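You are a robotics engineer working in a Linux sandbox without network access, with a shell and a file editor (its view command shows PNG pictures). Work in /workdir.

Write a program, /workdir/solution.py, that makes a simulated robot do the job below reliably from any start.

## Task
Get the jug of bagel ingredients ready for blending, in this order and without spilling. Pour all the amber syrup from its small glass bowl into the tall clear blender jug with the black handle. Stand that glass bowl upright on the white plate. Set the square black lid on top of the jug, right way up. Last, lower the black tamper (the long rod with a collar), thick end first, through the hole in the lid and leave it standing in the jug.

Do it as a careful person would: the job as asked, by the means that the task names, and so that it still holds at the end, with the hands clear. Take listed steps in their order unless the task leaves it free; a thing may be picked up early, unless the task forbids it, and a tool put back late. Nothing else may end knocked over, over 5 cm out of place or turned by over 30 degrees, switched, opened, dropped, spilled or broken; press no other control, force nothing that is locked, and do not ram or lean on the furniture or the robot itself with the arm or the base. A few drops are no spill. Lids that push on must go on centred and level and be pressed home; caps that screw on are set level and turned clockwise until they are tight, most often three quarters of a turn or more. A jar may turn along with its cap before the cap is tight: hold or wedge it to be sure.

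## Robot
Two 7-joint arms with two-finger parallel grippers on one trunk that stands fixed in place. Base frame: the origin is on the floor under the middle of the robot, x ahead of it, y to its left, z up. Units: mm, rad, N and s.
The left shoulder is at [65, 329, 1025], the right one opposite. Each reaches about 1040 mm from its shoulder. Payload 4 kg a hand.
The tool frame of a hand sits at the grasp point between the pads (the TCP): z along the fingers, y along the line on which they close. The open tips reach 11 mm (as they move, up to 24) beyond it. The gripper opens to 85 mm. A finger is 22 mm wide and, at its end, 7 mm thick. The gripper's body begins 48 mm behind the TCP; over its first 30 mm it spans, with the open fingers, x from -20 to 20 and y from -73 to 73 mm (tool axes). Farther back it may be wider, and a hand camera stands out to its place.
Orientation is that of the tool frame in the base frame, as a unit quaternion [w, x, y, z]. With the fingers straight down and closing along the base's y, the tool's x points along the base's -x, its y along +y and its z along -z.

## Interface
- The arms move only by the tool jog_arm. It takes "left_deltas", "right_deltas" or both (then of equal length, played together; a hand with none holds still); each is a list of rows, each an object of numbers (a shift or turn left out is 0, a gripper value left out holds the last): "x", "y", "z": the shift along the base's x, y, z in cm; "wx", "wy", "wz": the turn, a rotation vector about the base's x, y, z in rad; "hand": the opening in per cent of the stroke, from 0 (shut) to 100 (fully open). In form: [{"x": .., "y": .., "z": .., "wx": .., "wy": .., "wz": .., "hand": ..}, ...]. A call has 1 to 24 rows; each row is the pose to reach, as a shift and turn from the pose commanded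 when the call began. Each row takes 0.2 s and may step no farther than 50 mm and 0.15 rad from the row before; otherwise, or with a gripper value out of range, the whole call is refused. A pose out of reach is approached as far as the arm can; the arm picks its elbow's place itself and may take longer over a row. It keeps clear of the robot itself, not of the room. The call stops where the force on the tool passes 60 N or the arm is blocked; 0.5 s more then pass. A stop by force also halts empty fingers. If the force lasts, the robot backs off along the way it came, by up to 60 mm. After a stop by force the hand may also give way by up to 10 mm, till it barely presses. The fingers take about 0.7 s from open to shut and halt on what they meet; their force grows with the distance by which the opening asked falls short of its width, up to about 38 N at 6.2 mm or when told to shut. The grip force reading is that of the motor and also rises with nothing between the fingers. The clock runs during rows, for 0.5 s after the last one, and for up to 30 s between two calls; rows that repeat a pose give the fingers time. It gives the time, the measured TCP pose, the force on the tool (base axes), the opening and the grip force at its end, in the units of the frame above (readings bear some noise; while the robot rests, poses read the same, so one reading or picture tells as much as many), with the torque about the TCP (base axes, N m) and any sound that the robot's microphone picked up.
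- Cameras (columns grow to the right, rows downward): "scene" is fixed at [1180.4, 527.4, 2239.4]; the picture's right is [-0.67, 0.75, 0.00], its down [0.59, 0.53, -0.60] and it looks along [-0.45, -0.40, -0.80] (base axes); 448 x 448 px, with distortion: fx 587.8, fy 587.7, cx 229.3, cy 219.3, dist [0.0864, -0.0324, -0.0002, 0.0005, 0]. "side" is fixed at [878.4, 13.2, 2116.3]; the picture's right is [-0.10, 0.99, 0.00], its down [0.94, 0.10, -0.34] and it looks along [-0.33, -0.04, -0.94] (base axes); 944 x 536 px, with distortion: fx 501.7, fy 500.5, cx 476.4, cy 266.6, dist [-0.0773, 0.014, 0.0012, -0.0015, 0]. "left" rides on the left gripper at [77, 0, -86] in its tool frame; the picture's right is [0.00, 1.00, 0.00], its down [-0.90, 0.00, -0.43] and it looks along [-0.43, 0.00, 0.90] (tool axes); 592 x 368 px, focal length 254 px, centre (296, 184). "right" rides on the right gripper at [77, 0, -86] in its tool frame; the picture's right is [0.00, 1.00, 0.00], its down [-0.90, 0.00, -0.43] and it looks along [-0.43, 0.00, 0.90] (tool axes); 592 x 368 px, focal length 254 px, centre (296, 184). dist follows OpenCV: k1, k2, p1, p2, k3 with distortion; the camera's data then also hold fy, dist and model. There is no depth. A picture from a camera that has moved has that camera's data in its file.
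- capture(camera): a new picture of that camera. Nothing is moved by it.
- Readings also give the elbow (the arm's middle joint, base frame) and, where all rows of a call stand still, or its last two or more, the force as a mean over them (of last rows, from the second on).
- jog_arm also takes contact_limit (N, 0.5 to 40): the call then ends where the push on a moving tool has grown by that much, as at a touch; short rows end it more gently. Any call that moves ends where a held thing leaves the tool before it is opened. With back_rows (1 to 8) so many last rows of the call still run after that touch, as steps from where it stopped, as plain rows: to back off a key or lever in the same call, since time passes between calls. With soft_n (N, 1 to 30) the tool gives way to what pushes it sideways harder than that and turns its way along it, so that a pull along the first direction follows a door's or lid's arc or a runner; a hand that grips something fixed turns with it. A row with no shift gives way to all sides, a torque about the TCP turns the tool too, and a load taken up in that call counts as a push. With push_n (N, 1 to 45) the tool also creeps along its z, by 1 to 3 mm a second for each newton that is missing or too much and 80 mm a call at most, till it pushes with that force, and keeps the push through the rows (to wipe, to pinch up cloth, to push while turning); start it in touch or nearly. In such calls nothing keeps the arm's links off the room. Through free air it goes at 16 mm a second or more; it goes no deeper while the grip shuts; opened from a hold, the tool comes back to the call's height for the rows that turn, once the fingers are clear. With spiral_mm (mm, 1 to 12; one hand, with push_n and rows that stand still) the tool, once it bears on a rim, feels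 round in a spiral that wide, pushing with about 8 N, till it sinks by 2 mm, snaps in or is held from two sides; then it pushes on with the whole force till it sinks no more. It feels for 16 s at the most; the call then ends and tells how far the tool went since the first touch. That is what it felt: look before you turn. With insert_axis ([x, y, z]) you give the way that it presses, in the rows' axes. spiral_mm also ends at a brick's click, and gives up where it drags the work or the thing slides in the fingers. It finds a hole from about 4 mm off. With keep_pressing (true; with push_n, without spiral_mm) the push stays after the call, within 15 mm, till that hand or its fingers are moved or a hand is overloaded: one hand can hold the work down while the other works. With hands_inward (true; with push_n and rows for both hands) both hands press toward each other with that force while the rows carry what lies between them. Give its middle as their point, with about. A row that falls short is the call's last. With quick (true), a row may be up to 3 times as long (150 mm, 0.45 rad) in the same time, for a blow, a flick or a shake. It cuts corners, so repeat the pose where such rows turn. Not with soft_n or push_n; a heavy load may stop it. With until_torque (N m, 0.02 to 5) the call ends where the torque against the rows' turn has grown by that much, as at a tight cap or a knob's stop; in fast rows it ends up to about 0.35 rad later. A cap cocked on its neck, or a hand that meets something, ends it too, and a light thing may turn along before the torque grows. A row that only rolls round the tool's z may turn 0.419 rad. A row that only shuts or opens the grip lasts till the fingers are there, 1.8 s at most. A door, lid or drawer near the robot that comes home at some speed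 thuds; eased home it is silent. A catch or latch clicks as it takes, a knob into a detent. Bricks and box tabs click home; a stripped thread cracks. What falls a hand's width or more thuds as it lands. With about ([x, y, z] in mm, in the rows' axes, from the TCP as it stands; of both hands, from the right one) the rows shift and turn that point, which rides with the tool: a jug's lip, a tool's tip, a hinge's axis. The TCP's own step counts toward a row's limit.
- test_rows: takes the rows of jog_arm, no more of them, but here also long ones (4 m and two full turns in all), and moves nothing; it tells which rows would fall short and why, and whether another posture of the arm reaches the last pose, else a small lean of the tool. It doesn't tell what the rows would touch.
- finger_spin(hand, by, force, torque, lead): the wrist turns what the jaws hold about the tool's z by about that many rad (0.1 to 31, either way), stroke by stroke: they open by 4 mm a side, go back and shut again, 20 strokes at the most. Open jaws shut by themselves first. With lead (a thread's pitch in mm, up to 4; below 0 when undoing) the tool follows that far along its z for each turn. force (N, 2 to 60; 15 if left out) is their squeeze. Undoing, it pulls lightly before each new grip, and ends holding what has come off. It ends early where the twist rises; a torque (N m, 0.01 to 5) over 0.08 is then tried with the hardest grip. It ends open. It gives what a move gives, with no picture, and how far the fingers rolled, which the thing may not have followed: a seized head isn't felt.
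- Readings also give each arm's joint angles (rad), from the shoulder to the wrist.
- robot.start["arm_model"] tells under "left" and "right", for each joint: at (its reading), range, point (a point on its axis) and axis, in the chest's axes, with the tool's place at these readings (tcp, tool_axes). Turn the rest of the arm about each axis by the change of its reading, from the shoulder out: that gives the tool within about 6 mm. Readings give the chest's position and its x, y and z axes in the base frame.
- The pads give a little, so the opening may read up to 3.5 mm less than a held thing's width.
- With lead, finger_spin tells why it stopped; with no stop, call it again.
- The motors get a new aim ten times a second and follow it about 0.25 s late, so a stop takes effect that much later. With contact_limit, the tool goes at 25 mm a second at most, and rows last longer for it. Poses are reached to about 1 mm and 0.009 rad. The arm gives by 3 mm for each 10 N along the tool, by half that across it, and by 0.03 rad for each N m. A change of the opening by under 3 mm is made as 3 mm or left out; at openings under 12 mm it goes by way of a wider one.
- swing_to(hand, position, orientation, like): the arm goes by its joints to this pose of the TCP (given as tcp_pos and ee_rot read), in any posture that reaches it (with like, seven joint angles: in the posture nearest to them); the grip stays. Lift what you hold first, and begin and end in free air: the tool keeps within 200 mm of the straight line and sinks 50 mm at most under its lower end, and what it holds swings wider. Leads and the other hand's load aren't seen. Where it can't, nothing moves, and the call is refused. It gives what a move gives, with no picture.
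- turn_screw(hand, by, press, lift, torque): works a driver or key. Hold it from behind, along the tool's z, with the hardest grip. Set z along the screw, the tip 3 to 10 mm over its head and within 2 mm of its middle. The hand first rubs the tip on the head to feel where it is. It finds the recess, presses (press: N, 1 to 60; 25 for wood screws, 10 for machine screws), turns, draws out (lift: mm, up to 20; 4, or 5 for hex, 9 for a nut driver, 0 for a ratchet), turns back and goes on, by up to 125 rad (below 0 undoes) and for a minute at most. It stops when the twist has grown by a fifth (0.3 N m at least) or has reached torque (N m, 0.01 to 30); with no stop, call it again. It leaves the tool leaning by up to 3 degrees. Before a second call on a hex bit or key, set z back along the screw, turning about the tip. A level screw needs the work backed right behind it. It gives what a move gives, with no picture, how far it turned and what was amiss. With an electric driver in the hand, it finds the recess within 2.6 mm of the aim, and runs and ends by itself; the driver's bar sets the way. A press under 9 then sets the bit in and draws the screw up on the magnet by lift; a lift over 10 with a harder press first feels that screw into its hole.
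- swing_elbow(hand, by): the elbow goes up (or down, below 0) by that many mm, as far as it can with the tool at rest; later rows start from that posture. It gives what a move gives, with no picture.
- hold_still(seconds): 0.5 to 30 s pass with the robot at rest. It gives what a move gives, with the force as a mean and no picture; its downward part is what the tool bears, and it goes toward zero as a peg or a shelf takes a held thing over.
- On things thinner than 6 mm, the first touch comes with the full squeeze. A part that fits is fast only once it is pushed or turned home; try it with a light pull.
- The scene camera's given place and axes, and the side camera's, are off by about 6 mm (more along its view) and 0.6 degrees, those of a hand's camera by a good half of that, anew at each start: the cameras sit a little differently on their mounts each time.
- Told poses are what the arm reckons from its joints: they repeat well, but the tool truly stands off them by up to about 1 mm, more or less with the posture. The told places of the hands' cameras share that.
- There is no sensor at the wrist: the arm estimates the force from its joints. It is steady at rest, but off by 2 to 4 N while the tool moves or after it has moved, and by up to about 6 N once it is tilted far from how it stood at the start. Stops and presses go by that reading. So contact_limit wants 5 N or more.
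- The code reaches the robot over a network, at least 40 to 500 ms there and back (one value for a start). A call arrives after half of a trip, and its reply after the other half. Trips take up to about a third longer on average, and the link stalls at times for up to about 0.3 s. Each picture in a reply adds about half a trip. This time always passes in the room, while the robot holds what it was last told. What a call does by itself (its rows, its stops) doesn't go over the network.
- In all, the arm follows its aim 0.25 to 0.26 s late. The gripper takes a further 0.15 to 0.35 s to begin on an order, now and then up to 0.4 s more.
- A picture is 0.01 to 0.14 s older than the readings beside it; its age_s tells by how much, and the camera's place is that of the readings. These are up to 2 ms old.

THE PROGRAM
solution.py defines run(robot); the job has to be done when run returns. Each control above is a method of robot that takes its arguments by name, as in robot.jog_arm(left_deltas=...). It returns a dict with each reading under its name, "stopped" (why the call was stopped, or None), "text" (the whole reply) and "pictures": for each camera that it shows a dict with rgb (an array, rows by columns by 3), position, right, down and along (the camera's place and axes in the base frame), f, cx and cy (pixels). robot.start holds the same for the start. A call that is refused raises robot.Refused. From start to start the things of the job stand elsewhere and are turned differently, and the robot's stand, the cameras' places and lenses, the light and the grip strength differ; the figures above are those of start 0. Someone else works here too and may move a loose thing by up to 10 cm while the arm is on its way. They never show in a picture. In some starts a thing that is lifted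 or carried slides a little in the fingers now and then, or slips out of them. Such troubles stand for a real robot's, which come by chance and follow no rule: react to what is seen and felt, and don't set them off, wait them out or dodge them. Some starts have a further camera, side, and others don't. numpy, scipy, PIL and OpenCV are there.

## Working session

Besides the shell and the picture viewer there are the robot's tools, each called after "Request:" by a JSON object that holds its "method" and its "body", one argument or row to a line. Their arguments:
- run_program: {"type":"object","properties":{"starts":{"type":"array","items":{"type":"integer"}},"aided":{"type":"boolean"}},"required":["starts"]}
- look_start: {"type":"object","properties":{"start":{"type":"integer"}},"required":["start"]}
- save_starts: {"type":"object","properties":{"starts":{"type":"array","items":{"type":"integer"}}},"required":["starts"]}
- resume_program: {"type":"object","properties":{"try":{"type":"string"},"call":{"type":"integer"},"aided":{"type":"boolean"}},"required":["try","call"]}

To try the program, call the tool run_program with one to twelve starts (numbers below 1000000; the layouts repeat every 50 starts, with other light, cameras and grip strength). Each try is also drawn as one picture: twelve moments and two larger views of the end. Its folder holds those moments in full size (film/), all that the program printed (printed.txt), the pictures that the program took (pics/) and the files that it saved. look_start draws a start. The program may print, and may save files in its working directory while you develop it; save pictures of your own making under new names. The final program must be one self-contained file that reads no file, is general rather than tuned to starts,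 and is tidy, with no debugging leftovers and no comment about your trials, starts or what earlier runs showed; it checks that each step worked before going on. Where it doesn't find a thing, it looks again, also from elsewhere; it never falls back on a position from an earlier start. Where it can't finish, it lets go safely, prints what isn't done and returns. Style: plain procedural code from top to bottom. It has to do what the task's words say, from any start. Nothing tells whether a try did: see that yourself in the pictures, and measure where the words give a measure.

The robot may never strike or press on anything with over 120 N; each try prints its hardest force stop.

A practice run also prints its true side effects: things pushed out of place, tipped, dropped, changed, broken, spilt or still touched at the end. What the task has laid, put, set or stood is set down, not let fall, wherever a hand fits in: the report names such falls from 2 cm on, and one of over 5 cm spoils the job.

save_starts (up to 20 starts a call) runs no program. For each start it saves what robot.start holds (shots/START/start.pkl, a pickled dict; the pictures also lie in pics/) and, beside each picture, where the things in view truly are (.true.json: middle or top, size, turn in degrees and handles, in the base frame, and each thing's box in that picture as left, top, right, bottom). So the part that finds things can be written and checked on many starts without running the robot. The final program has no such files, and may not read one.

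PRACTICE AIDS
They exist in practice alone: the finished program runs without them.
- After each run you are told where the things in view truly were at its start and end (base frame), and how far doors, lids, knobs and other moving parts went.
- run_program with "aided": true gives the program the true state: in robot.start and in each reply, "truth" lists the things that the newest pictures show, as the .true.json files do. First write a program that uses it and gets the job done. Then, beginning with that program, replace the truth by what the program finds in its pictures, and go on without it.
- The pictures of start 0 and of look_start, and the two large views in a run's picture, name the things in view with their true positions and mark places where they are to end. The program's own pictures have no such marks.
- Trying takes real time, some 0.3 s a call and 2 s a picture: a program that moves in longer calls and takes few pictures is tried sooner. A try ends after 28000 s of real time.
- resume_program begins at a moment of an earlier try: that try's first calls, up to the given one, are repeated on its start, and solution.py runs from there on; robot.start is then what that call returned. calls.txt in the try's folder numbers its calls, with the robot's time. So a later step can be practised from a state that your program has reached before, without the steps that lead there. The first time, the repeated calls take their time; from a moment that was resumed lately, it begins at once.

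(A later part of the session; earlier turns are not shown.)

```bash
cd /workdir; cat dev/motion.py
```

```text
"""Pours the syrup into the blender jug, stands its bowl on the plate, and fits the lid and the tamper.

Things are found by fitting their outlines to the pictures of the hand cameras. One hand works while
the other watches the jug. Lengths are in mm, angles in rad, and poses are 4 x 4 matrices in the base frame.
"""
import cv2
import numpy as np
from scipy.optimize import least_squares
from scipy.spatial.transform import Rotation

X, Y, Z = np.eye(3)
SIDE = {"left": 1.0, "right": -1.0}
OTHER = {"left": "right", "right": "left"}
CAMERA_AT = np.array([77.0, 0.0, -86.0])

STATE = {}  # the robot, its latest readings and its arm and camera models
WORLD = {}  # the pose in which each thing was last seen
HELD = {}  # the hand that holds a thing, the thing's name and its pose in the tool frame


class Stuck(Exception):
    """A step that could not be done."""


class NoWay(Stuck):
    """An arm has no clear way to its goals."""


class Slipped(Stuck):
    """The held thing has left the fingers."""


# ---------------------------------------------------------------- geometry

def unit(v):
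    v = np.asarray(v, float)
    return v / np.linalg.norm(v, axis=-1, keepdims=True)


def heading(angle):
    return np.array([np.cos(angle), np.sin(angle), 0.0])


def bearing(v):
    return np.arctan2(v[1], v[0])


def shift(v):
    T = np.eye(4)
    T[:3, 3] = v
    return T


def turn(vector):
    T = np.eye(4)
    T[:3, :3] = cv2.Rodrigues(np.asarray(vector, float))[0]
    return T


def turn_vector(T):
    return Rotation.from_matrix(T[..., :3, :3]).as_rotvec()


def apply(T, points):
    return np.asarray(points, float) @ T[:3, :3].T + T[:3, 3]


def inverse(T):
    return np.linalg.inv(T)


def tilt_of(T):
    return np.arccos(np.clip(T[2, 2], -1, 1))


def apart(a, b):
    """How far two poses differ: the distance plus the way that the turn moves a point 80 mm out."""
    return np.linalg.norm(a[:3, 3] - b[:3, 3]) + 80 * np.linalg.norm(turn_vector(inverse(a) @ b))


def raised(T, height):
    return shift(height * Z) @ T


def backed(T, distance):
    return T @ shift(-distance * Z)


def aimed(point, yaw, pitch):
    """Tool pose whose fingers lean from straight down towards yaw, with the camera on top."""
    return shift(point) @ turn(yaw * Z) @ turn(-pitch * Y) @ turn(np.pi * X)


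def sweep(a, b, count, via=()):
    """Poses from a (left out) to b that turn evenly while they pass through the points via."""
    points = np.array([a[:3, 3], *via, b[:3, 3]])
    run = np.r_[0, np.cumsum(np.linalg.norm(np.diff(points, axis=0), axis=1) + 1e-3)]
    parts = np.arange(1, count + 1) / count
    poses = np.tile(np.eye(4), (count, 1, 1))
    poses[:, :3, :3] = Rotation.from_rotvec(parts[:, None] * turn_vector(b @ inverse(a))).as_matrix() @ a[:3, :3]
    poses[:, :3, 3] = np.transpose([np.interp(parts * run[-1], run, points[:, k]) for k in range(3)])
    return list(poses)


def ring(radius, z, power=2.0, count=40):
    """Points on a level circle or, with a higher power, on a rounded square."""
    a = np.arange(count) * 2 * np.pi / count
    c, s = np.cos(a), np.sin(a)
    r = radius / (np.abs(c) ** power + np.abs(s) ** power) ** (1 / power)
    return np.c_[r * c, r * s, np.full(count, float(z))]


def stack(profile, power=2.0):
    return np.concatenate([ring(radius, z, power) for radius, z in profile])


def block(xs, ys, zs):
    return np.array([[x, y, z] for x in xs for y in ys for z in zs], float)


def ball(centre, radius):
    return centre + radius * stack([(np.cos(a), np.sin(a)) for a in np.linspace(-1.3, 1.3, 7)])[::2]


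# ---------------------------------------------------------------- the things

COUNTER = 910.0
WORKTOP = np.array([[380.0, -675.0], [980.0, 675.0]])
JUG_HEIGHT, LID_HEIGHT, LID_SINKS, COLLAR_AT = 289.0, 64.0, 15.0, 191.0
BOWL_HEIGHT, BOWL_RADIUS, PLATE_FLOOR = 50.0, 42.0, 7.0
CORNERWISE = turn(np.pi / 4 * Z)
HANDLE = [ball([r, 0, z], radius) for r, z, radius in
          ((83.4, 238.6, 19.2), (108.6, 228.7, 16.4), (111.9, 208.2, 14.5), (106.2, 126, 14.8), (99.2, 100, 12))]
BOWL_GLASS = stack([(25, 0), (BOWL_RADIUS, 30), (BOWL_RADIUS, BOWL_HEIGHT)])
JUG_GLASS = np.r_[apply(CORNERWISE, stack([(53, 42), (69, JUG_HEIGHT)], 4.5)), ring(15, JUG_HEIGHT) - 97 * X]

# Each thing in its own frame. bodies: convex parts that make its outline. filling and glass: what hides and
# what blurs its far parts. glare: the height from which it shines at a low sight. look: its colour. rest and
# yaws: its poses on the worktop. balls: its bulk. width: its thickness where it is gripped.
SHAPES = {
    "jug": {
        "bodies": [apply(CORNERWISE, stack([(57.6, 0), (57.5, 28), (50.3, 41)], 6.2))]
        + [np.r_[a, b] for a, b in zip(HANDLE, HANDLE[1:])],
        "filling": [apply(CORNERWISE, stack([(53, 44), (60, 140), (62, 200)], 4.5))], "glass": [JUG_GLASS],
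        "look": "dark", "rest": np.eye(4), "yaws": np.radians(np.arange(0, 360, 12))},
    "lid": {
        "bodies": [stack([(66.9, 25), (64.2, 59), (60.9, LID_HEIGHT)], 4.1), stack([(56.9, 0), (57.4, 25)], 3.9)]
        + [block((s * a, s * 85.5), (-26.5, 26.5), (z, 54)) for s in (1, -1) for a, z in ((60, 48), (79.6, 24))],
        "glare": 53, "look": "dark", "rest": np.eye(4), "yaws": np.radians(np.arange(0, 180, 15)),
        "balls": np.c_[np.r_[block((-33, 33), (-33, 33), [34]), block((-55, 55), [0], [34])], np.full(6, 38)],
        "width": 38.7},
    "tamper": {
        "bodies": [stack([(7.9, 0), (14.2, 6), (17.4, 15), (19.6, COLLAR_AT)]),
                   stack([(39.6, COLLAR_AT), (39.6, 195.6)]), stack([(12.7, 195.6), (14.6, 260)]),
                   stack([(14.6, 260), (16.3, 279.4), (13.5, 290), (8.4, 295)])],
        "look": "dark", "rest": shift(34 * Z) @ turn((np.pi / 2 - 0.124) * Y) @ shift(-147.5 * Z),
        "yaws": np.radians(np.arange(0, 360, 10)),
        "balls": np.c_[block([0], [0], (18, 55, 95, 135, 193, 275)), (20, 20, 22, 22, 40, 20)], "width": 28},
    "bowl": {
        "bodies": [stack([(22, 4), (30, 16)])], "rim": ring(40.5, BOWL_HEIGHT - 1, count=72),
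        "look": "amber", "rest": np.eye(4), "yaws": [0], "balls": np.array([[0, 0, 38, 46]]), "width": 6},
    "plate": {"bodies": [stack([(99, 19)])], "look": "white", "rest": np.eye(4), "yaws": [0]},
}

# Upright posts (x, y, z of the top, radius) in each thing's frame that the arms keep clear of.
POSTS = {"jug": [[0, 0, JUG_HEIGHT, 84], [-85, 0, JUG_HEIGHT, 28], [108, 0, 258, 22]],
         "lid": [[0, 0, LID_HEIGHT, 88]], "bowl": [[0, 0, BOWL_HEIGHT, 44]], "plate": [[0, 0, 20, 100]],
         "tamper": [[0, 0, 20, 22], [0, 0, 110, 22], [0, 0, 193, 40], [0, 0, 280, 20]]}


# ---------------------------------------------------------------- arm model and path checks

# Balls (x, y, z, radius) in the tool frame that cover the wrist, camera and gripper.
HAND_BALLS = np.array([
    [0, 0, -300, 52], [0, 0, -245, 50], [0, 0, -195, 46], [0, 0, -150, 44], [0, 0, -110, 42],
    [62, 25, -125, 34], [62, -25, -125, 34], [72, 0, -100, 26],
    [0, 45, -65, 26], [0, -45, -65, 26], [0, 42, -30, 20], [0, -42, -30, 20],
    [0, 0, 8, 14]], float)
UNUSABLE = 100.0


def arm_model(start, hand):
    told = start["arm_model"][hand]
    origin, axes = np.array(start["chest position"]), np.array(start["chest axes"])
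    axis = unit(np.array(told["axis"]) @ axes)
    tool = shift(origin + np.array(told["tcp"]) @ axes)
    tool[:3, :3] = Rotation.from_matrix((np.array(told["tool_axes"]) @ axes).T).as_matrix()
    return {"at": np.array(told["at"]), "range": np.array(told["range"]), "axis": axis, "tool": tool,
            "point": origin + np.array(told["point"]) @ axes,
            "skew": np.cross(np.eye(3)[None], axis[:, None])}


def shoulder(hand):
    return STATE["arm"][hand]["point"][1]


def joints(hand):
    return np.array(STATE["reply"][hand + "_joint angles"], float)


def forward(hand, q):
    """Tool poses, joint points and joint axes for a batch of postures."""
    arm = STATE["arm"][hand]
    T = np.tile(np.eye(4), (len(q), 1, 1))
    points, axes = np.zeros((2, len(q), 7, 3))
    for i in range(7):
        points[:, i] = T[:, :3, :3] @ arm["point"][i] + T[:, :3, 3]
        axes[:, i] = T[:, :3, :3] @ arm["axis"][i]
        a, K = (q[:, i] - arm["at"][i])[:, None, None], arm["skew"][i]
        T[:, :3, :3] = T[:, :3, :3] @ (np.eye(3) + np.sin(a) * K + (1 - np.cos(a)) * (K @ K))
        T[:, :3, 3] = points[:, i] - T[:, :3, :3] @ arm["point"][i]
    return T @ arm["tool"], points, axes


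def solve(hand, q, goals, rounds):
    """Moves a batch of postures to tool poses, shunning joint ends. Gives postures and misses."""
    low, high = STATE["arm"][hand]["range"].T
    for k in range(rounds + 1):
        T, points, axes = forward(hand, q)
        error = np.c_[(goals[:, :3, 3] - T[:, :3, 3]) / 300,
                      turn_vector(goals[:, :3, :3] @ T[:, :3, :3].transpose(0, 2, 1))]
        if k == rounds:
            return q, 300 * np.linalg.norm(error, axis=1)
        Jt = np.concatenate([np.cross(axes, T[:, None, :3, 3] - points) / 300, axes], axis=2)
        J = Jt.transpose(0, 2, 1)
        drift = 0.2 * (k < rounds - 1) * (np.exp((low - q) / 0.25) - np.exp((q - high) / 0.25))
        rest = np.linalg.solve(J @ Jt + 1e-3 * np.eye(6), error[..., None] - J @ drift[..., None])
        dq = drift + (Jt @ rest)[..., 0]
        q = np.clip(q + dq / np.maximum(1, np.abs(dq).max(axis=1) / 0.4)[:, None], low, high)


def arm_balls(hand, q, load=None):
    """Centres and radii of balls that cover the arm, its hand and the balls of a load."""
    T, points, _ = forward(hand, q)
    carried = HAND_BALLS if load is None else np.r_[HAND_BALLS, load]
    links = [points[:, a] + s * (points[:, b] - points[:, a])
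             for a, b in ((1, 3), (3, 5)) for s in (0.2, 0.4, 0.6, 0.8, 1.0)]
    centres = np.concatenate([np.stack(links, axis=1),
                              carried[:, :3] @ T[:, :3, :3].transpose(0, 2, 1) + T[:, None, :3, 3]], axis=1)
    return centres, np.r_[np.full(len(links), 52.0), carried[:, 3]]


def load_balls(name, grip):
    balls = SHAPES[name]["balls"]
    return np.c_[apply(grip, balls[:, :3]), balls[:, 3]]


def posts_of(name):
    return np.array([[*(apply(WORLD[name], point) + (name == "tamper") * radius * Z), radius]
                     for *point, radius in POSTS[name]])


def obstacles(skip=()):
    """Posts for the counter, the robot's mast, the known things and the clutter behind them."""
    posts = [[1300, 0, COUNTER, 1000], [0, 0, 2500, 70]]
    for name in WORLD:
        if name not in skip and name != HELD.get("name"):
            posts.extend(posts_of(name))
    if WORLD:
        posts.append([max(pose[0, 3] for pose in WORLD.values()) + 135 + 5000, 0, COUNTER + 130, 5000])
    return np.array(posts, float)


def room_left(centres, radii, posts):
    """Least gap between balls and posts."""
    beside = np.linalg.norm(centres[..., None, :2] - posts[:, :2], axis=-1) - posts[:, 3]
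    above = centres[..., None, 2] - posts[:, 2]
    gap = np.where((beside > 0) & (above > 0), np.hypot(beside, above), np.maximum(beside, above))
    return (gap.min(axis=-1) - radii).min(axis=-1)


def rate_paths(hand, paths, q, posts, load=None):
    """Plays paths of equal length on the arm model, from posture q. Gives their costs and last postures."""
    paths = np.array(paths)
    low, high = STATE["arm"][hand]["range"].T
    others, other_radii = arm_balls(OTHER[hand], joints(OTHER[hand])[None])

    def clearance(postures):
        centres, radii = arm_balls(hand, postures, load)
        between = np.linalg.norm(centres[:, 4:, None] - others[0, 4:], axis=-1) - other_radii[4:] - radii[4:, None]
        return np.minimum(room_left(centres, radii, posts), between.min(axis=(1, 2)) - 30)

    least_gap = min(6, clearance(q[None])[0] - 3)
    least_margin = min(0.03, np.minimum(q - low, high - q).min() - 0.02)
    q = np.tile(q, (len(paths), 1))
    cost, faults = np.zeros((2, len(paths)))
    peaks = np.zeros((2, len(paths)))
    for k in range(paths.shape[1]):
        before = q
        q, miss = solve(hand, q, paths[:, k], 4)
        gap, margin = clearance(q), np.minimum(q - low, high - q).min(axis=1)
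        bend = np.minimum(np.abs(q[:, 5]), q[:, 3] - 0.15)
        strains = np.array([60 * np.clip(1 - margin / 0.35, 0, 1) ** 2 + 20 * np.clip(1 - bend / 0.4, 0, 1) ** 2,
                            60 * np.clip(1 - gap / 45, 0, 1) ** 2])
        faults += (miss > 4) | (gap < least_gap) | (margin < least_margin)
        cost += np.linalg.norm(q - before, axis=1) + 0.5 * strains.sum(axis=0) / paths.shape[1]
        peaks = np.maximum(peaks, strains * (k > 1))
    return np.minimum(cost + 0.2 * peaks.sum(axis=0), UNUSABLE - 1) + UNUSABLE * (faults > 0), q


def ways_between(hand, start, goal):
    """Some free-air paths of the tool from start to goal."""
    a, b = start[:3, 3], goal[:3, 3]
    aside, top = shoulder(hand) + [340, 30 * SIDE[hand], 200], max(a[2], b[2])
    vias = [[], [np.r_[a[:2], top], np.r_[b[:2], top]], [np.r_[a[:2], top + 60], np.r_[b[:2], top + 60]],
            [a - 90 * start[:3, 2], b - 90 * goal[:3, 2]], [(a + b) / 4 + aside / 2], [aside],
            [np.r_[(a[:2] + aside[:2]) / 2, top + 10]], [np.r_[(b[:2] + aside[:2]) / 2, top + 10]]]
    lower = min(a, b, key=lambda point: point[2])
    for step in (90 * Y, 150 * Y - 60 * X):
        out = lower + step * [1, SIDE[hand], 1] + 20 * Z
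        vias.append([out, np.r_[out[:2], top + 10]][::1 if lower is a else -1])
    return [sweep(start, goal, 24, via) for via in vias]


def plan(hand, start, q, goals, posts, load=None):
    """The best way to each goal, itself a short path. Gives the ways, their costs and the last postures."""
    ways = np.array([ways_between(hand, start, goal[0]) for goal in goals])
    paths = [[*way, *goal[1:]] for options, goal in zip(ways, goals) for way in options]
    cost, q = rate_paths(hand, paths, q, posts, load)
    cost, q = cost.reshape(len(goals), -1), q.reshape(len(goals), -1, 7)
    best = np.arange(len(goals)), cost.argmin(axis=1)
    return ways[best], cost[best], q[best]


# ---------------------------------------------------------------- moving

def order(name, **arguments):
    reply = getattr(STATE["robot"], name)(**arguments)
    if "left_tcp_pos" in reply:
        STATE["reply"] = reply
    return reply


def tool_pose(hand):
    w, x, y, z = STATE["reply"][hand + "_ee_rot"]
    T = shift(STATE["reply"][hand + "_tcp_pos"])
    T[:3, :3] = Rotation.from_quat([x, y, z, w]).as_matrix()
    return T


def finger_gap(hand):
    return STATE["reply"][hand + "_finger_gap"]


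def held_pose():
    return tool_pose(HELD["hand"]) @ HELD["grip"]


def tool_for(pose):
    """The tool pose that brings the held thing to a pose."""
    return pose @ inverse(HELD["grip"])


def is_gripped(name, gap):
    return gap > 0.42 * SHAPES[name]["width"]


def feel_grip():
    if HELD and not is_gripped(HELD["name"], finger_gap(HELD["hand"])):
        raise Slipped("the %s slipped out of the fingers" % HELD["name"])


def next_rows(poses, pace):
    """Cuts the poses of up to 24 rows, eased at both ends, from a path. Gives them and the rest of the path."""
    poses = np.array(poses)
    moves = np.linalg.norm(np.diff(poses[:, :3, 3], axis=0), axis=1) / 44
    turns = np.linalg.norm(turn_vector(poses[1:, :3, :3] @ poses[:-1, :3, :3].transpose(0, 2, 1)), axis=1) / 0.13
    run = np.r_[0, np.cumsum(np.maximum(moves, turns) / pace + 1e-6)]
    calls = np.ceil(run[-1] / 22)
    length = run[-1] / calls
    count = int(np.ceil(length)) + (2 if length > 1 else 0)
    steps = np.minimum(1, np.minimum(np.arange(count) + 0.5, count - np.arange(count) - 0.5) / 2)
    cut = []
    for s in length * np.cumsum(steps) / steps.sum():
        i = min(np.searchsorted(run, s, side="right") - 1, len(poses) - 2)
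        part = (s - run[i]) / (run[i + 1] - run[i])
        T = turn(part * turn_vector(poses[i + 1] @ inverse(poses[i]))) @ poses[i]
        T[:3, 3] = poses[i, :3, 3] + part * (poses[i + 1, :3, 3] - poses[i, :3, 3])
        cut.append(T)
    return cut, list(poses[i + 1:]) if calls > 1 else []


def follow(hand, poses, pace=1.0, opening=None, **options):
    """Takes the tool through the poses. Tells whether it got to the last one without a stop."""
    poses = list(poses)
    while poses:
        origin = tool_pose(hand)
        cut, poses = next_rows([origin] + poses, pace)
        rows = [dict(zip(("x", "y", "z", "wx", "wy", "wz"),
                         np.r_[(T[:3, 3] - origin[:3, 3]) / 10, turn_vector(T @ inverse(origin))].tolist()))
                for T in cut]
        if opening is not None:
            rows[0]["hand"] = opening / 0.85
        stopped = order("jog_arm", **{hand + "_deltas": rows}, **options)["stopped"]
        if stopped and HELD:
            order("hold_still", seconds=0.6)
        feel_grip()
        if stopped or apart(cut[-1], tool_pose(hand)) > 9:
            debug("short", hand, stopped, (inverse(cut[-1]) @ tool_pose(hand))[:3, 3])
            return False
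    return True


def set_fingers(hand, opening):
    order("jog_arm", **{hand + "_deltas": [{"hand": opening / 0.85}] * 4})
    return finger_gap(hand)


def travel(hand, goals, skip=(), pace=1.0, opening=None, surcharge=None):
    """Goes through free air to the start of the handiest goal, each a short path. Gives its index."""
    load = load_balls(HELD["name"], HELD["grip"]) if HELD.get("hand") == hand else None
    shunned = np.zeros(len(goals))
    for _ in range(4):
        ways, cost, q = plan(hand, tool_pose(hand), joints(hand), goals, obstacles(skip), load)
        if surcharge:
            cost = cost + [surcharge(i, q[i]) if cost[i] < UNUSABLE else 0 for i in range(len(goals))]
        best = np.argmin(cost + shunned)
        debug("travel", hand, best, cost[best].round(1), (cost < UNUSABLE).sum(), len(cost), goals[best][0][:3, 3])
        if cost[best] >= UNUSABLE:
            break
        if apart(tool_pose(hand), goals[best][0]) < 3 and opening is None or follow(hand, ways[best], pace, opening):
            return best
        shunned[best] += 10
    raise NoWay("the %s arm finds no clear way" % hand)
```

```bash
cd /workdir; cat dev/vision.py
```

```text
# ---------------------------------------------------------------- pictures

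def project(view, points):
    local = (np.asarray(points, float) - view["pose"][:3, 3]) @ view["pose"][:3, :3]
    return (local[..., :2] / np.maximum(local[..., 2:], 5)) * view["K"].diagonal()[:2] + view["K"][:2, 2]


def onto_level(view, pixels, z):
    """Where the rays through pixels meet the level plane at height z."""
    rays = np.c_[pixels, np.ones(len(pixels))] @ (view["pose"][:3, :3] @ inverse(view["K"])).T
    return view["pose"][:3, 3] + rays * (z - view["pose"][2, 3]) / rays[:, 2:]


def sample(image, pixels):
    maps = np.clip(pixels, -50, 5000).astype(np.float32).reshape(-1, pixels.shape[-2], 2)
    values = cv2.remap(image, maps, None, cv2.INTER_LINEAR)
    return values.reshape(pixels.shape[:-1] + image.shape[2:])


def cover(view, points, grow):
    """Marks the pixels of a convex body, and some around them, as not free."""
    ahead = (points - view["pose"][:3, 3]) @ view["pose"][:3, 2] > 15
    if ahead.sum() >= 3:
        hull = cv2.convexHull(np.rint(project(view, points[ahead])).astype(np.int32))
        cv2.fillConvexPoly(view["free"], hull, 0)
        cv2.polylines(view["free"], [hull], True, 0, 2 * grow)


def gripper_bodies(gap):
    """Convex bodies, in the tool frame, that cover the fingers and the palm."""
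    tip = 24.5 - 13.5 * (gap / 85) ** 2.4
    bodies = [np.r_[block((-22, 22), (-45, 45), (-48,)), block((-36, 36), (-45, 45), (-100,))]]
    for side in (1, -1):
        inner = side * gap / 2
        root = block((-15, 15), (inner, inner + side * 24), (tip - 40,))
        bodies.append(np.r_[block((-11, 11), (inner, inner + side * 8), (tip,)), root])
        bodies.append(np.r_[root, block((-20, 20), (side * 8, side * 70), (-70,)),
                            block((-15, 15), (side * (64 + gap / 8),), (-45,))])
    return bodies


def hide_robot(view):
    """Marks the parts of a view that the robot covers."""
    for hand in SIDE:
        for body in gripper_bodies(finger_gap(hand)):
            cover(view, apply(tool_pose(hand), body), 3)
        if hand != view["camera"]:
            centres, radii = arm_balls(hand, joints(hand)[None])
            for centre, radius in list(zip(centres[0], radii))[:-5]:
                cover(view, ball(centre, radius), 2)


def hide_others(view, name, pose=None):
    """A copy of a view that leaves out where other things cover a thing or blend with it."""
    view = dict(view, free=view["free"].copy())
    eye = view["pose"][:2, 3]
    for other, place in WORLD.items():
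        place = held_pose() if other == HELD.get("name") else place
        if other != name and SHAPES[other]["look"] == "dark":
            for body in SHAPES[other]["bodies"]:
                cover(view, apply(place, body), 2)
        if other == "jug" != name and (pose is None or pose[2, 3] < COUNTER + 150
                                       and np.linalg.norm(place[:2, 3] - eye) < np.linalg.norm(pose[:2, 3] - eye)):
            cover(view, apply(place, JUG_GLASS), 1)
        if other == "bowl" != name and other == HELD.get("name"):
            cover(view, apply(place, BOWL_GLASS), 2)
    return view


def add_colours(view):
    """Adds maps of how dark, white, amber and greenish each pixel is, as compared with the worktop."""
    x, y = np.meshgrid(np.arange(540, 900, 20), np.arange(-500, 500, 20))
    pixels = project(view, np.stack([x, y, np.full_like(x, COUNTER)], axis=-1))
    smooth = cv2.medianBlur(view["rgb"], 3).astype(np.float32)
    blurred = cv2.blur(smooth, (7, 7))
    lit = view["free"] & (blurred.mean(axis=2) >= 0.6 * np.percentile(view["grey"], 75))
    colours = sample(blurred, pixels)[sample(lit, pixels) > 0]
    tint = np.maximum(np.median(colours if len(colours) > 30 else blurred[lit > 0], axis=0), 60)
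    red, green, blue = np.moveaxis(smooth / tint, 2, 0)
    grey, hue = (red + green + blue) / 3, (green - blue) / np.maximum(red - blue, 0.05)
    view["shade"] = tint.mean()
    view["dark"] = np.clip((0.72 - grey) / 0.2, 0, 1)
    view["white"] = np.clip((np.minimum(red, blue) - 1.1) / 0.15, 0, 1)
    view["amber"] = np.clip((red - blue - 0.25) / 0.3, 0, 1) * np.clip(2 - np.abs(hue - 0.61) / 0.08, 0, 1)
    view["greenish"] = np.clip(cv2.blur((green - red) / np.maximum(grey, 0.5), (5, 5)) / 0.04 - 0.4, 0, 1)


def remounted(view, error):
    return dict(view, pose=view["pose"] @ shift(error[:3]) @ turn(error[3:]))


def make_view(camera, picture):
    """A picture without distortion, with its camera's pose, its colour maps and its free parts."""
    rgb = np.ascontiguousarray(picture["rgb"])
    K = np.array([[picture["f"], 0, picture["cx"]], [0, picture.get("fy", picture["f"]), picture["cy"]], [0, 0, 1]])
    if "dist" in picture:
        rgb = cv2.undistort(rgb, K, np.array(picture["dist"], float))
    pose = shift(picture["position"])
    pose[:3, :3] = Rotation.from_matrix(np.array([picture[k] for k in ("right", "down", "along")]).T).as_matrix()
    view = {"camera": camera, "rgb": rgb, "K": K, "pose": pose, "free": rgb.any(axis=2).astype(np.uint8),
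            "grey": cv2.GaussianBlur(rgb.astype(np.float32).mean(axis=2), (0, 0), 0.6)}
    view = remounted(view, STATE["mount"].get(camera, np.zeros(6)))
    hide_robot(view)
    add_colours(view)
    return view


def look(camera):
    return make_view(camera, order("capture", camera=camera)["pictures"][camera])


# ---------------------------------------------------------------- hand camera calibration

def worktop_matches(first, second):
    """Pixel pairs of two views that show the same spots of the speckled worktop."""
    cell, half, reach = 1.5, 12, 14
    x, y = np.meshgrid(np.arange(380, 1000, cell), np.arange(-800, 800, cell), indexing="ij")
    grid = np.stack([x, y, np.full_like(x, COUNTER)], axis=-1)
    tops, seen = [], np.ones(x.shape, np.uint8)
    for view in (first, second):
        pixels = project(view, grid)
        tops.append(sample(view["grey"], pixels))
        seen &= sample(view["free"], pixels) & (np.linalg.norm(grid - view["pose"][:3, 3], axis=-1) < 600)
    seen = cv2.erode(seen, np.ones((37, 37), np.uint8), borderValue=0)
    pairs, wide = [], half + reach
    for i, j in wide + 14 * np.argwhere(seen[wide:-wide:14, wide:-wide:14]):
        patch = tops[0][i - half:i + half + 1, j - half:j + half + 1]
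        score = cv2.matchTemplate(tops[1][i - wide:i + wide + 1, j - wide:j + wide + 1], patch, cv2.TM_CCOEFF_NORMED)
        r, c = np.unravel_index(score.argmax(), score.shape)
        if score[r, c] < 0.6 or min(r, c) == 0 or max(r, c) == 2 * reach:
            continue
        down, across = score[r - 1:r + 2, c], score[r, c - 1:c + 2]
        sharp = np.array([2 * s[1] - s[0] - s[2] for s in (down, across)])
        if sharp.min() > 0.04:
            moved = np.array([r, c]) - reach + np.array([s[2] - s[0] for s in (down, across)]) / (2 * sharp)
            pairs.append(np.r_[project(first, grid[i, j]), project(second, grid[i, j] + cell * np.r_[moved, 0])])
    return np.array(pairs).reshape(-1, 4)


def fit_mount(views):
    """The error of a hand camera's mount that makes its views of the worktop agree."""
    def corrected(mount):
        return [remounted(view, mount) for view in views]

    def misfit(mount):
        now = corrected(mount)
        gaps = np.concatenate([onto_level(now[i], pairs[:, :2], COUNTER) - onto_level(now[j], pairs[:, 2:], COUNTER)
                               for i, j, pairs in matches])
        return np.r_[gaps[:, :2].ravel(), mount[:3] / 8, mount[3:] / 0.004]

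    mount = np.zeros(6)
    for _ in range(2):
        now = corrected(mount)
        matches = [(i, j, worktop_matches(now[i], now[j])) for i in range(len(now)) for j in range(i)]
        result = least_squares(misfit, mount, loss="cauchy", f_scale=0.6, x_scale=[1] * 3 + [0.003] * 3)
        mount = result.x
    return mount, np.count_nonzero(np.abs(result.fun) < 0.8) // 2


# ---------------------------------------------------------------- fitting outlines

def outline(view, pose, shape, screens):
    """Points of a shape that lie on its outline, unless behind a screen, and their outward normals in the view."""
    hulls, points, normals, owner = [], [], [], []
    for k, body in enumerate(shape["bodies"] + screens):
        pixels = project(view, apply(pose, body))
        corners = cv2.convexHull(pixels.astype(np.float32), returnPoints=False)[:, 0]
        if len(corners) < 3:
            continue
        corners = np.r_[corners, corners[0]]
        edges = np.diff(pixels[corners], axis=0)
        outward = unit(np.c_[edges[:, 1], -edges[:, 0]])
        hulls.append((k, outward, (outward * pixels[corners[:-1]]).sum(axis=1)))
        if k < len(shape["bodies"]):
            run = np.r_[0, np.cumsum(np.linalg.norm(edges, axis=1))]
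            spots = np.arange(1, run[-1], max(2.5, run[-1] / 120))
            points.append(np.stack([np.interp(spots, run, body[corners, i]) for i in range(3)], axis=1))
            normals.append(outward[np.searchsorted(run, spots) - 1])
            owner.append(np.full(len(spots), k))
    if not points:
        return np.zeros((0, 3)), np.zeros((0, 2))
    points, normals, owner = (np.concatenate(a) for a in (points, normals, owner))
    pixels, eye = project(view, apply(pose, points)), apply(inverse(pose), view["pose"][:3, 3])
    keep = points[:, 2] > shape.get("sunk", -1)
    if "glare" in shape and unit(eye - shape["glare"] * Z)[2] < 0.55:
        keep &= points[:, 2] < shape["glare"]
    for k, outward, offsets in hulls:
        out_beside, out_within = (((pixels + s * normals) @ outward.T - offsets).max(axis=1) > 0 for s in (1.5, -5))
        if k < len(shape["bodies"]):
            keep &= out_beside | (owner == k)
        else:
            keep &= out_beside & out_within | (points[:, :2] @ unit(eye[:2]) > 76)
    return points[keep], normals[keep]


def rim_line(view, pose, shape):
    """Points of a shape's round rim and their outward normals in the view."""
    pixels = project(view, apply(pose, shape["rim"]))
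    along = unit(np.roll(pixels, -1, axis=0) - np.roll(pixels, 1, axis=0) + 1e-9)
    normals = np.c_[along[:, 1], -along[:, 0]]
    normals *= np.sign((normals * (pixels - pixels.mean(axis=0))).sum())
    return shape["rim"], normals


def edge_offsets(view, pixels, normals, reach, look, scale):
    """How far along its normal each pixel is from the edge sought; NaN where there is none."""
    pad = 12
    steps = np.arange(-reach - pad, reach + pad + 1)
    spots = pixels[:, None] + steps[:, None] * normals[:, None]
    along = (normals @ [[0, 1], [-1, 0]])[:, None]
    shades = np.mean([sample(view["grey"], spots + s * along) for s in (-1.5, 0, 1.5)], axis=0) / view["shade"]

    def over(first, last, how=np.mean):
        return how([shades[:, pad + k:pad + k + 2 * reach + 1] for k in range(first, last + 1)], axis=0)

    if look == "dark":
        inner, outer = over(-4, -1), over(1, 3)
        broad = np.minimum(outer - inner, 0.45) - 1.5 * np.maximum(np.maximum(inner, over(-7, -4)) - 0.55, 0)
        sharp, least = over(1, 1) - over(-1, -1), 0.12
    elif look == "white":
        broad = over(-4, -1) - over(1, 3) - 2 * np.abs(over(-7, -5) - over(-4, -2))
        sharp, least = over(-1, -1) - over(1, 1), 0.06
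    else:
        core, near, far = np.clip(np.rint(scale * np.array([1.1, 2.1, 3.2])), [0, 2, 3], pad).astype(int)
        flanks = np.maximum(over(-far, -near, np.min), over(near, far, np.min))
        broad = (over(-core, core) + over(-core, core, np.min)) / 2 - flanks
        sharp, least = over(-core, core) - over(-far, -near) / 2 - over(near, far) / 2, 0.015
    rows = np.arange(len(pixels))
    best = (broad - least / 3 * np.abs(steps[pad:-pad]) / reach).argmax(axis=1)
    around = np.clip(best[:, None] + np.arange(-2, 3), 0, 2 * reach)
    weights = np.maximum(sharp[rows[:, None], around], 0) ** 3 + 1e-12
    return np.where(broad[rows, best] > least, (weights * around).sum(axis=1) / weights.sum(axis=1) - reach, np.nan)


def measure(view, pose, shape, reach):
    """Outline points of a shape, their normals, the offsets to the edges seen (else NaN) and their noise in pixels."""
    if "rim" in shape:
        points, normals = rim_line(view, pose, shape)
    else:
        points, normals = outline(view, pose, shape, shape.get("glass", []))
    ahead = (apply(pose, points) - view["pose"][:3, 3]) @ view["pose"][:3, 2]
    pixels = project(view, apply(pose, points))
    keep = (ahead > 20) & (sample(view["free"], pixels + 1.5 * normals) > 0) if len(points) else ahead > 20
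    if not keep.any():
        return points[keep], normals[keep], np.zeros(0), np.zeros(0)
    scales = view["K"][0, 0] / ahead[keep]
    scale = np.median(scales)
    steps = int(np.clip(round(reach * scale), 3, 50))
    offsets = edge_offsets(view, pixels[keep], normals[keep], steps, shape["look"], scale)
    return points[keep], normals[keep], offsets, np.hypot(0.55, 0.4 * scales)


def fit_pose(views, start, shape, frame, spread, reach):
    """Moves a shape onto its edges in the views, by about spread (mm and rad) along and about the axes of a frame.

    Gives the pose and the share of the visible outline that then lies on an edge."""
    spread, change, within = np.array(spread, float), np.zeros(6), inverse(frame) @ start

    def posed(change):
        return frame @ shift(change[:3] * spread[:3]) @ turn(change[3:] * spread[3:]) @ within

    for span in np.maximum(reach * np.array([1, 1, 0.7, 0.5, 0.3, 0.2]), 2.5):
        slopes, misses, worths, pose = [], [], [], posed(change)
        for view in views:
            points, normals, offsets, noise = measure(view, pose, shape, span)
            seen = np.isfinite(offsets)
            pixels = project(view, apply(pose, points[seen]))
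            moved = [project(view, apply(posed(change + d), points[seen])) - pixels for d in 1e-3 * np.eye(6)]
            slopes.append(((np.array(moved) * normals[seen]).sum(axis=-1) / noise[seen]).T / 1e-3)
            misses.append((offsets / noise)[seen])
            worths.append(np.full(seen.sum(), 30 / max(seen.sum(), 60)))
        slopes, misses, worths = (np.concatenate(a) for a in (slopes, misses, worths))
        if len(misses) < 12:
            return start, 0.0
        step = np.zeros(6)
        for _ in range(8):
            left = misses - slopes @ step
            weighted = slopes.T * worths / (max(1.5 * np.median(np.abs(left)), 1) ** 2 + left ** 2)
            step = np.linalg.solve(weighted @ slopes + np.eye(6), weighted @ misses - change)
        change = change + step
    pose = posed(change)
    hits = np.concatenate([np.abs(offsets) < 2.5 * noise
                           for _, _, offsets, noise in (measure(view, pose, shape, 2.5) for view in views)])
    return pose, hits.sum() / max(len(hits), 40)


# ---------------------------------------------------------------- searching the worktop

def search(views, shape, low, high, count=4):
    """The likeliest poses, with their scores, of a shape that rests between two corners (x, y)."""
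    cell, step = 150, 10
    offsets = block(*[np.arange(step / 2 - cell / 2, cell / 2, step)] * 2, [0])
    cells = block(*[np.arange(a + cell / 2, b + cell / 2, cell) for a, b in zip(low, high)], [COUNTER])
    size = np.abs(np.concatenate([apply(shape["rest"], body) for body in shape["bodies"]])).max(axis=0)
    found = []
    for centre in cells:
        space = centre + block(*[np.linspace(-1, 1, 15) * (cell / 2 + 30)] * 2, [min(size[2], 25)])
        seeing = [view for view in views if sample(view["free"], project(view, space)).any()]
        if not any(np.sum(sample(view[shape["look"]], project(view, space)) > 0.5) > 2 for view in seeing):
            continue
        for yaw in shape["yaws"]:
            pose = shift(centre) @ turn(yaw * Z) @ shape["rest"]
            total, weight = np.zeros((2, len(offsets)))
            for view in seeing:
                points, normals = outline(view, pose, shape, shape.get("filling", []))
                depth = (centre - view["pose"][:3, 3]) @ view["pose"][:3, 2]
                if len(points) < 5 or depth < 60:
                    continue
                pick = np.linspace(0, len(points) - 1, 48).astype(int)
                pixels = project(view, apply(pose, points[pick]) + offsets[:, None])
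                across = normals[pick] * max(2, 8 * view["K"][0, 0] / depth)
                free = sample(view["free"], pixels)
                inner, outer = (sample(view[shape["look"]], pixels + s * across) for s in (-1, 1))
                total += (free * inner * (1 - 0.8 * outer)).mean(axis=1)
                weight += free.mean(axis=1)
            score = total / (weight + 0.3)
            found.append((score.max(), shift(offsets[score.argmax()]) @ pose))
    best = []
    for score, pose in sorted(found, key=lambda entry: -entry[0]):
        if len(best) < count and all(np.abs(apply(pose, size) - apply(other, size)).max() > 45 for _, other in best):
            best.append((score, pose))
    return best
```

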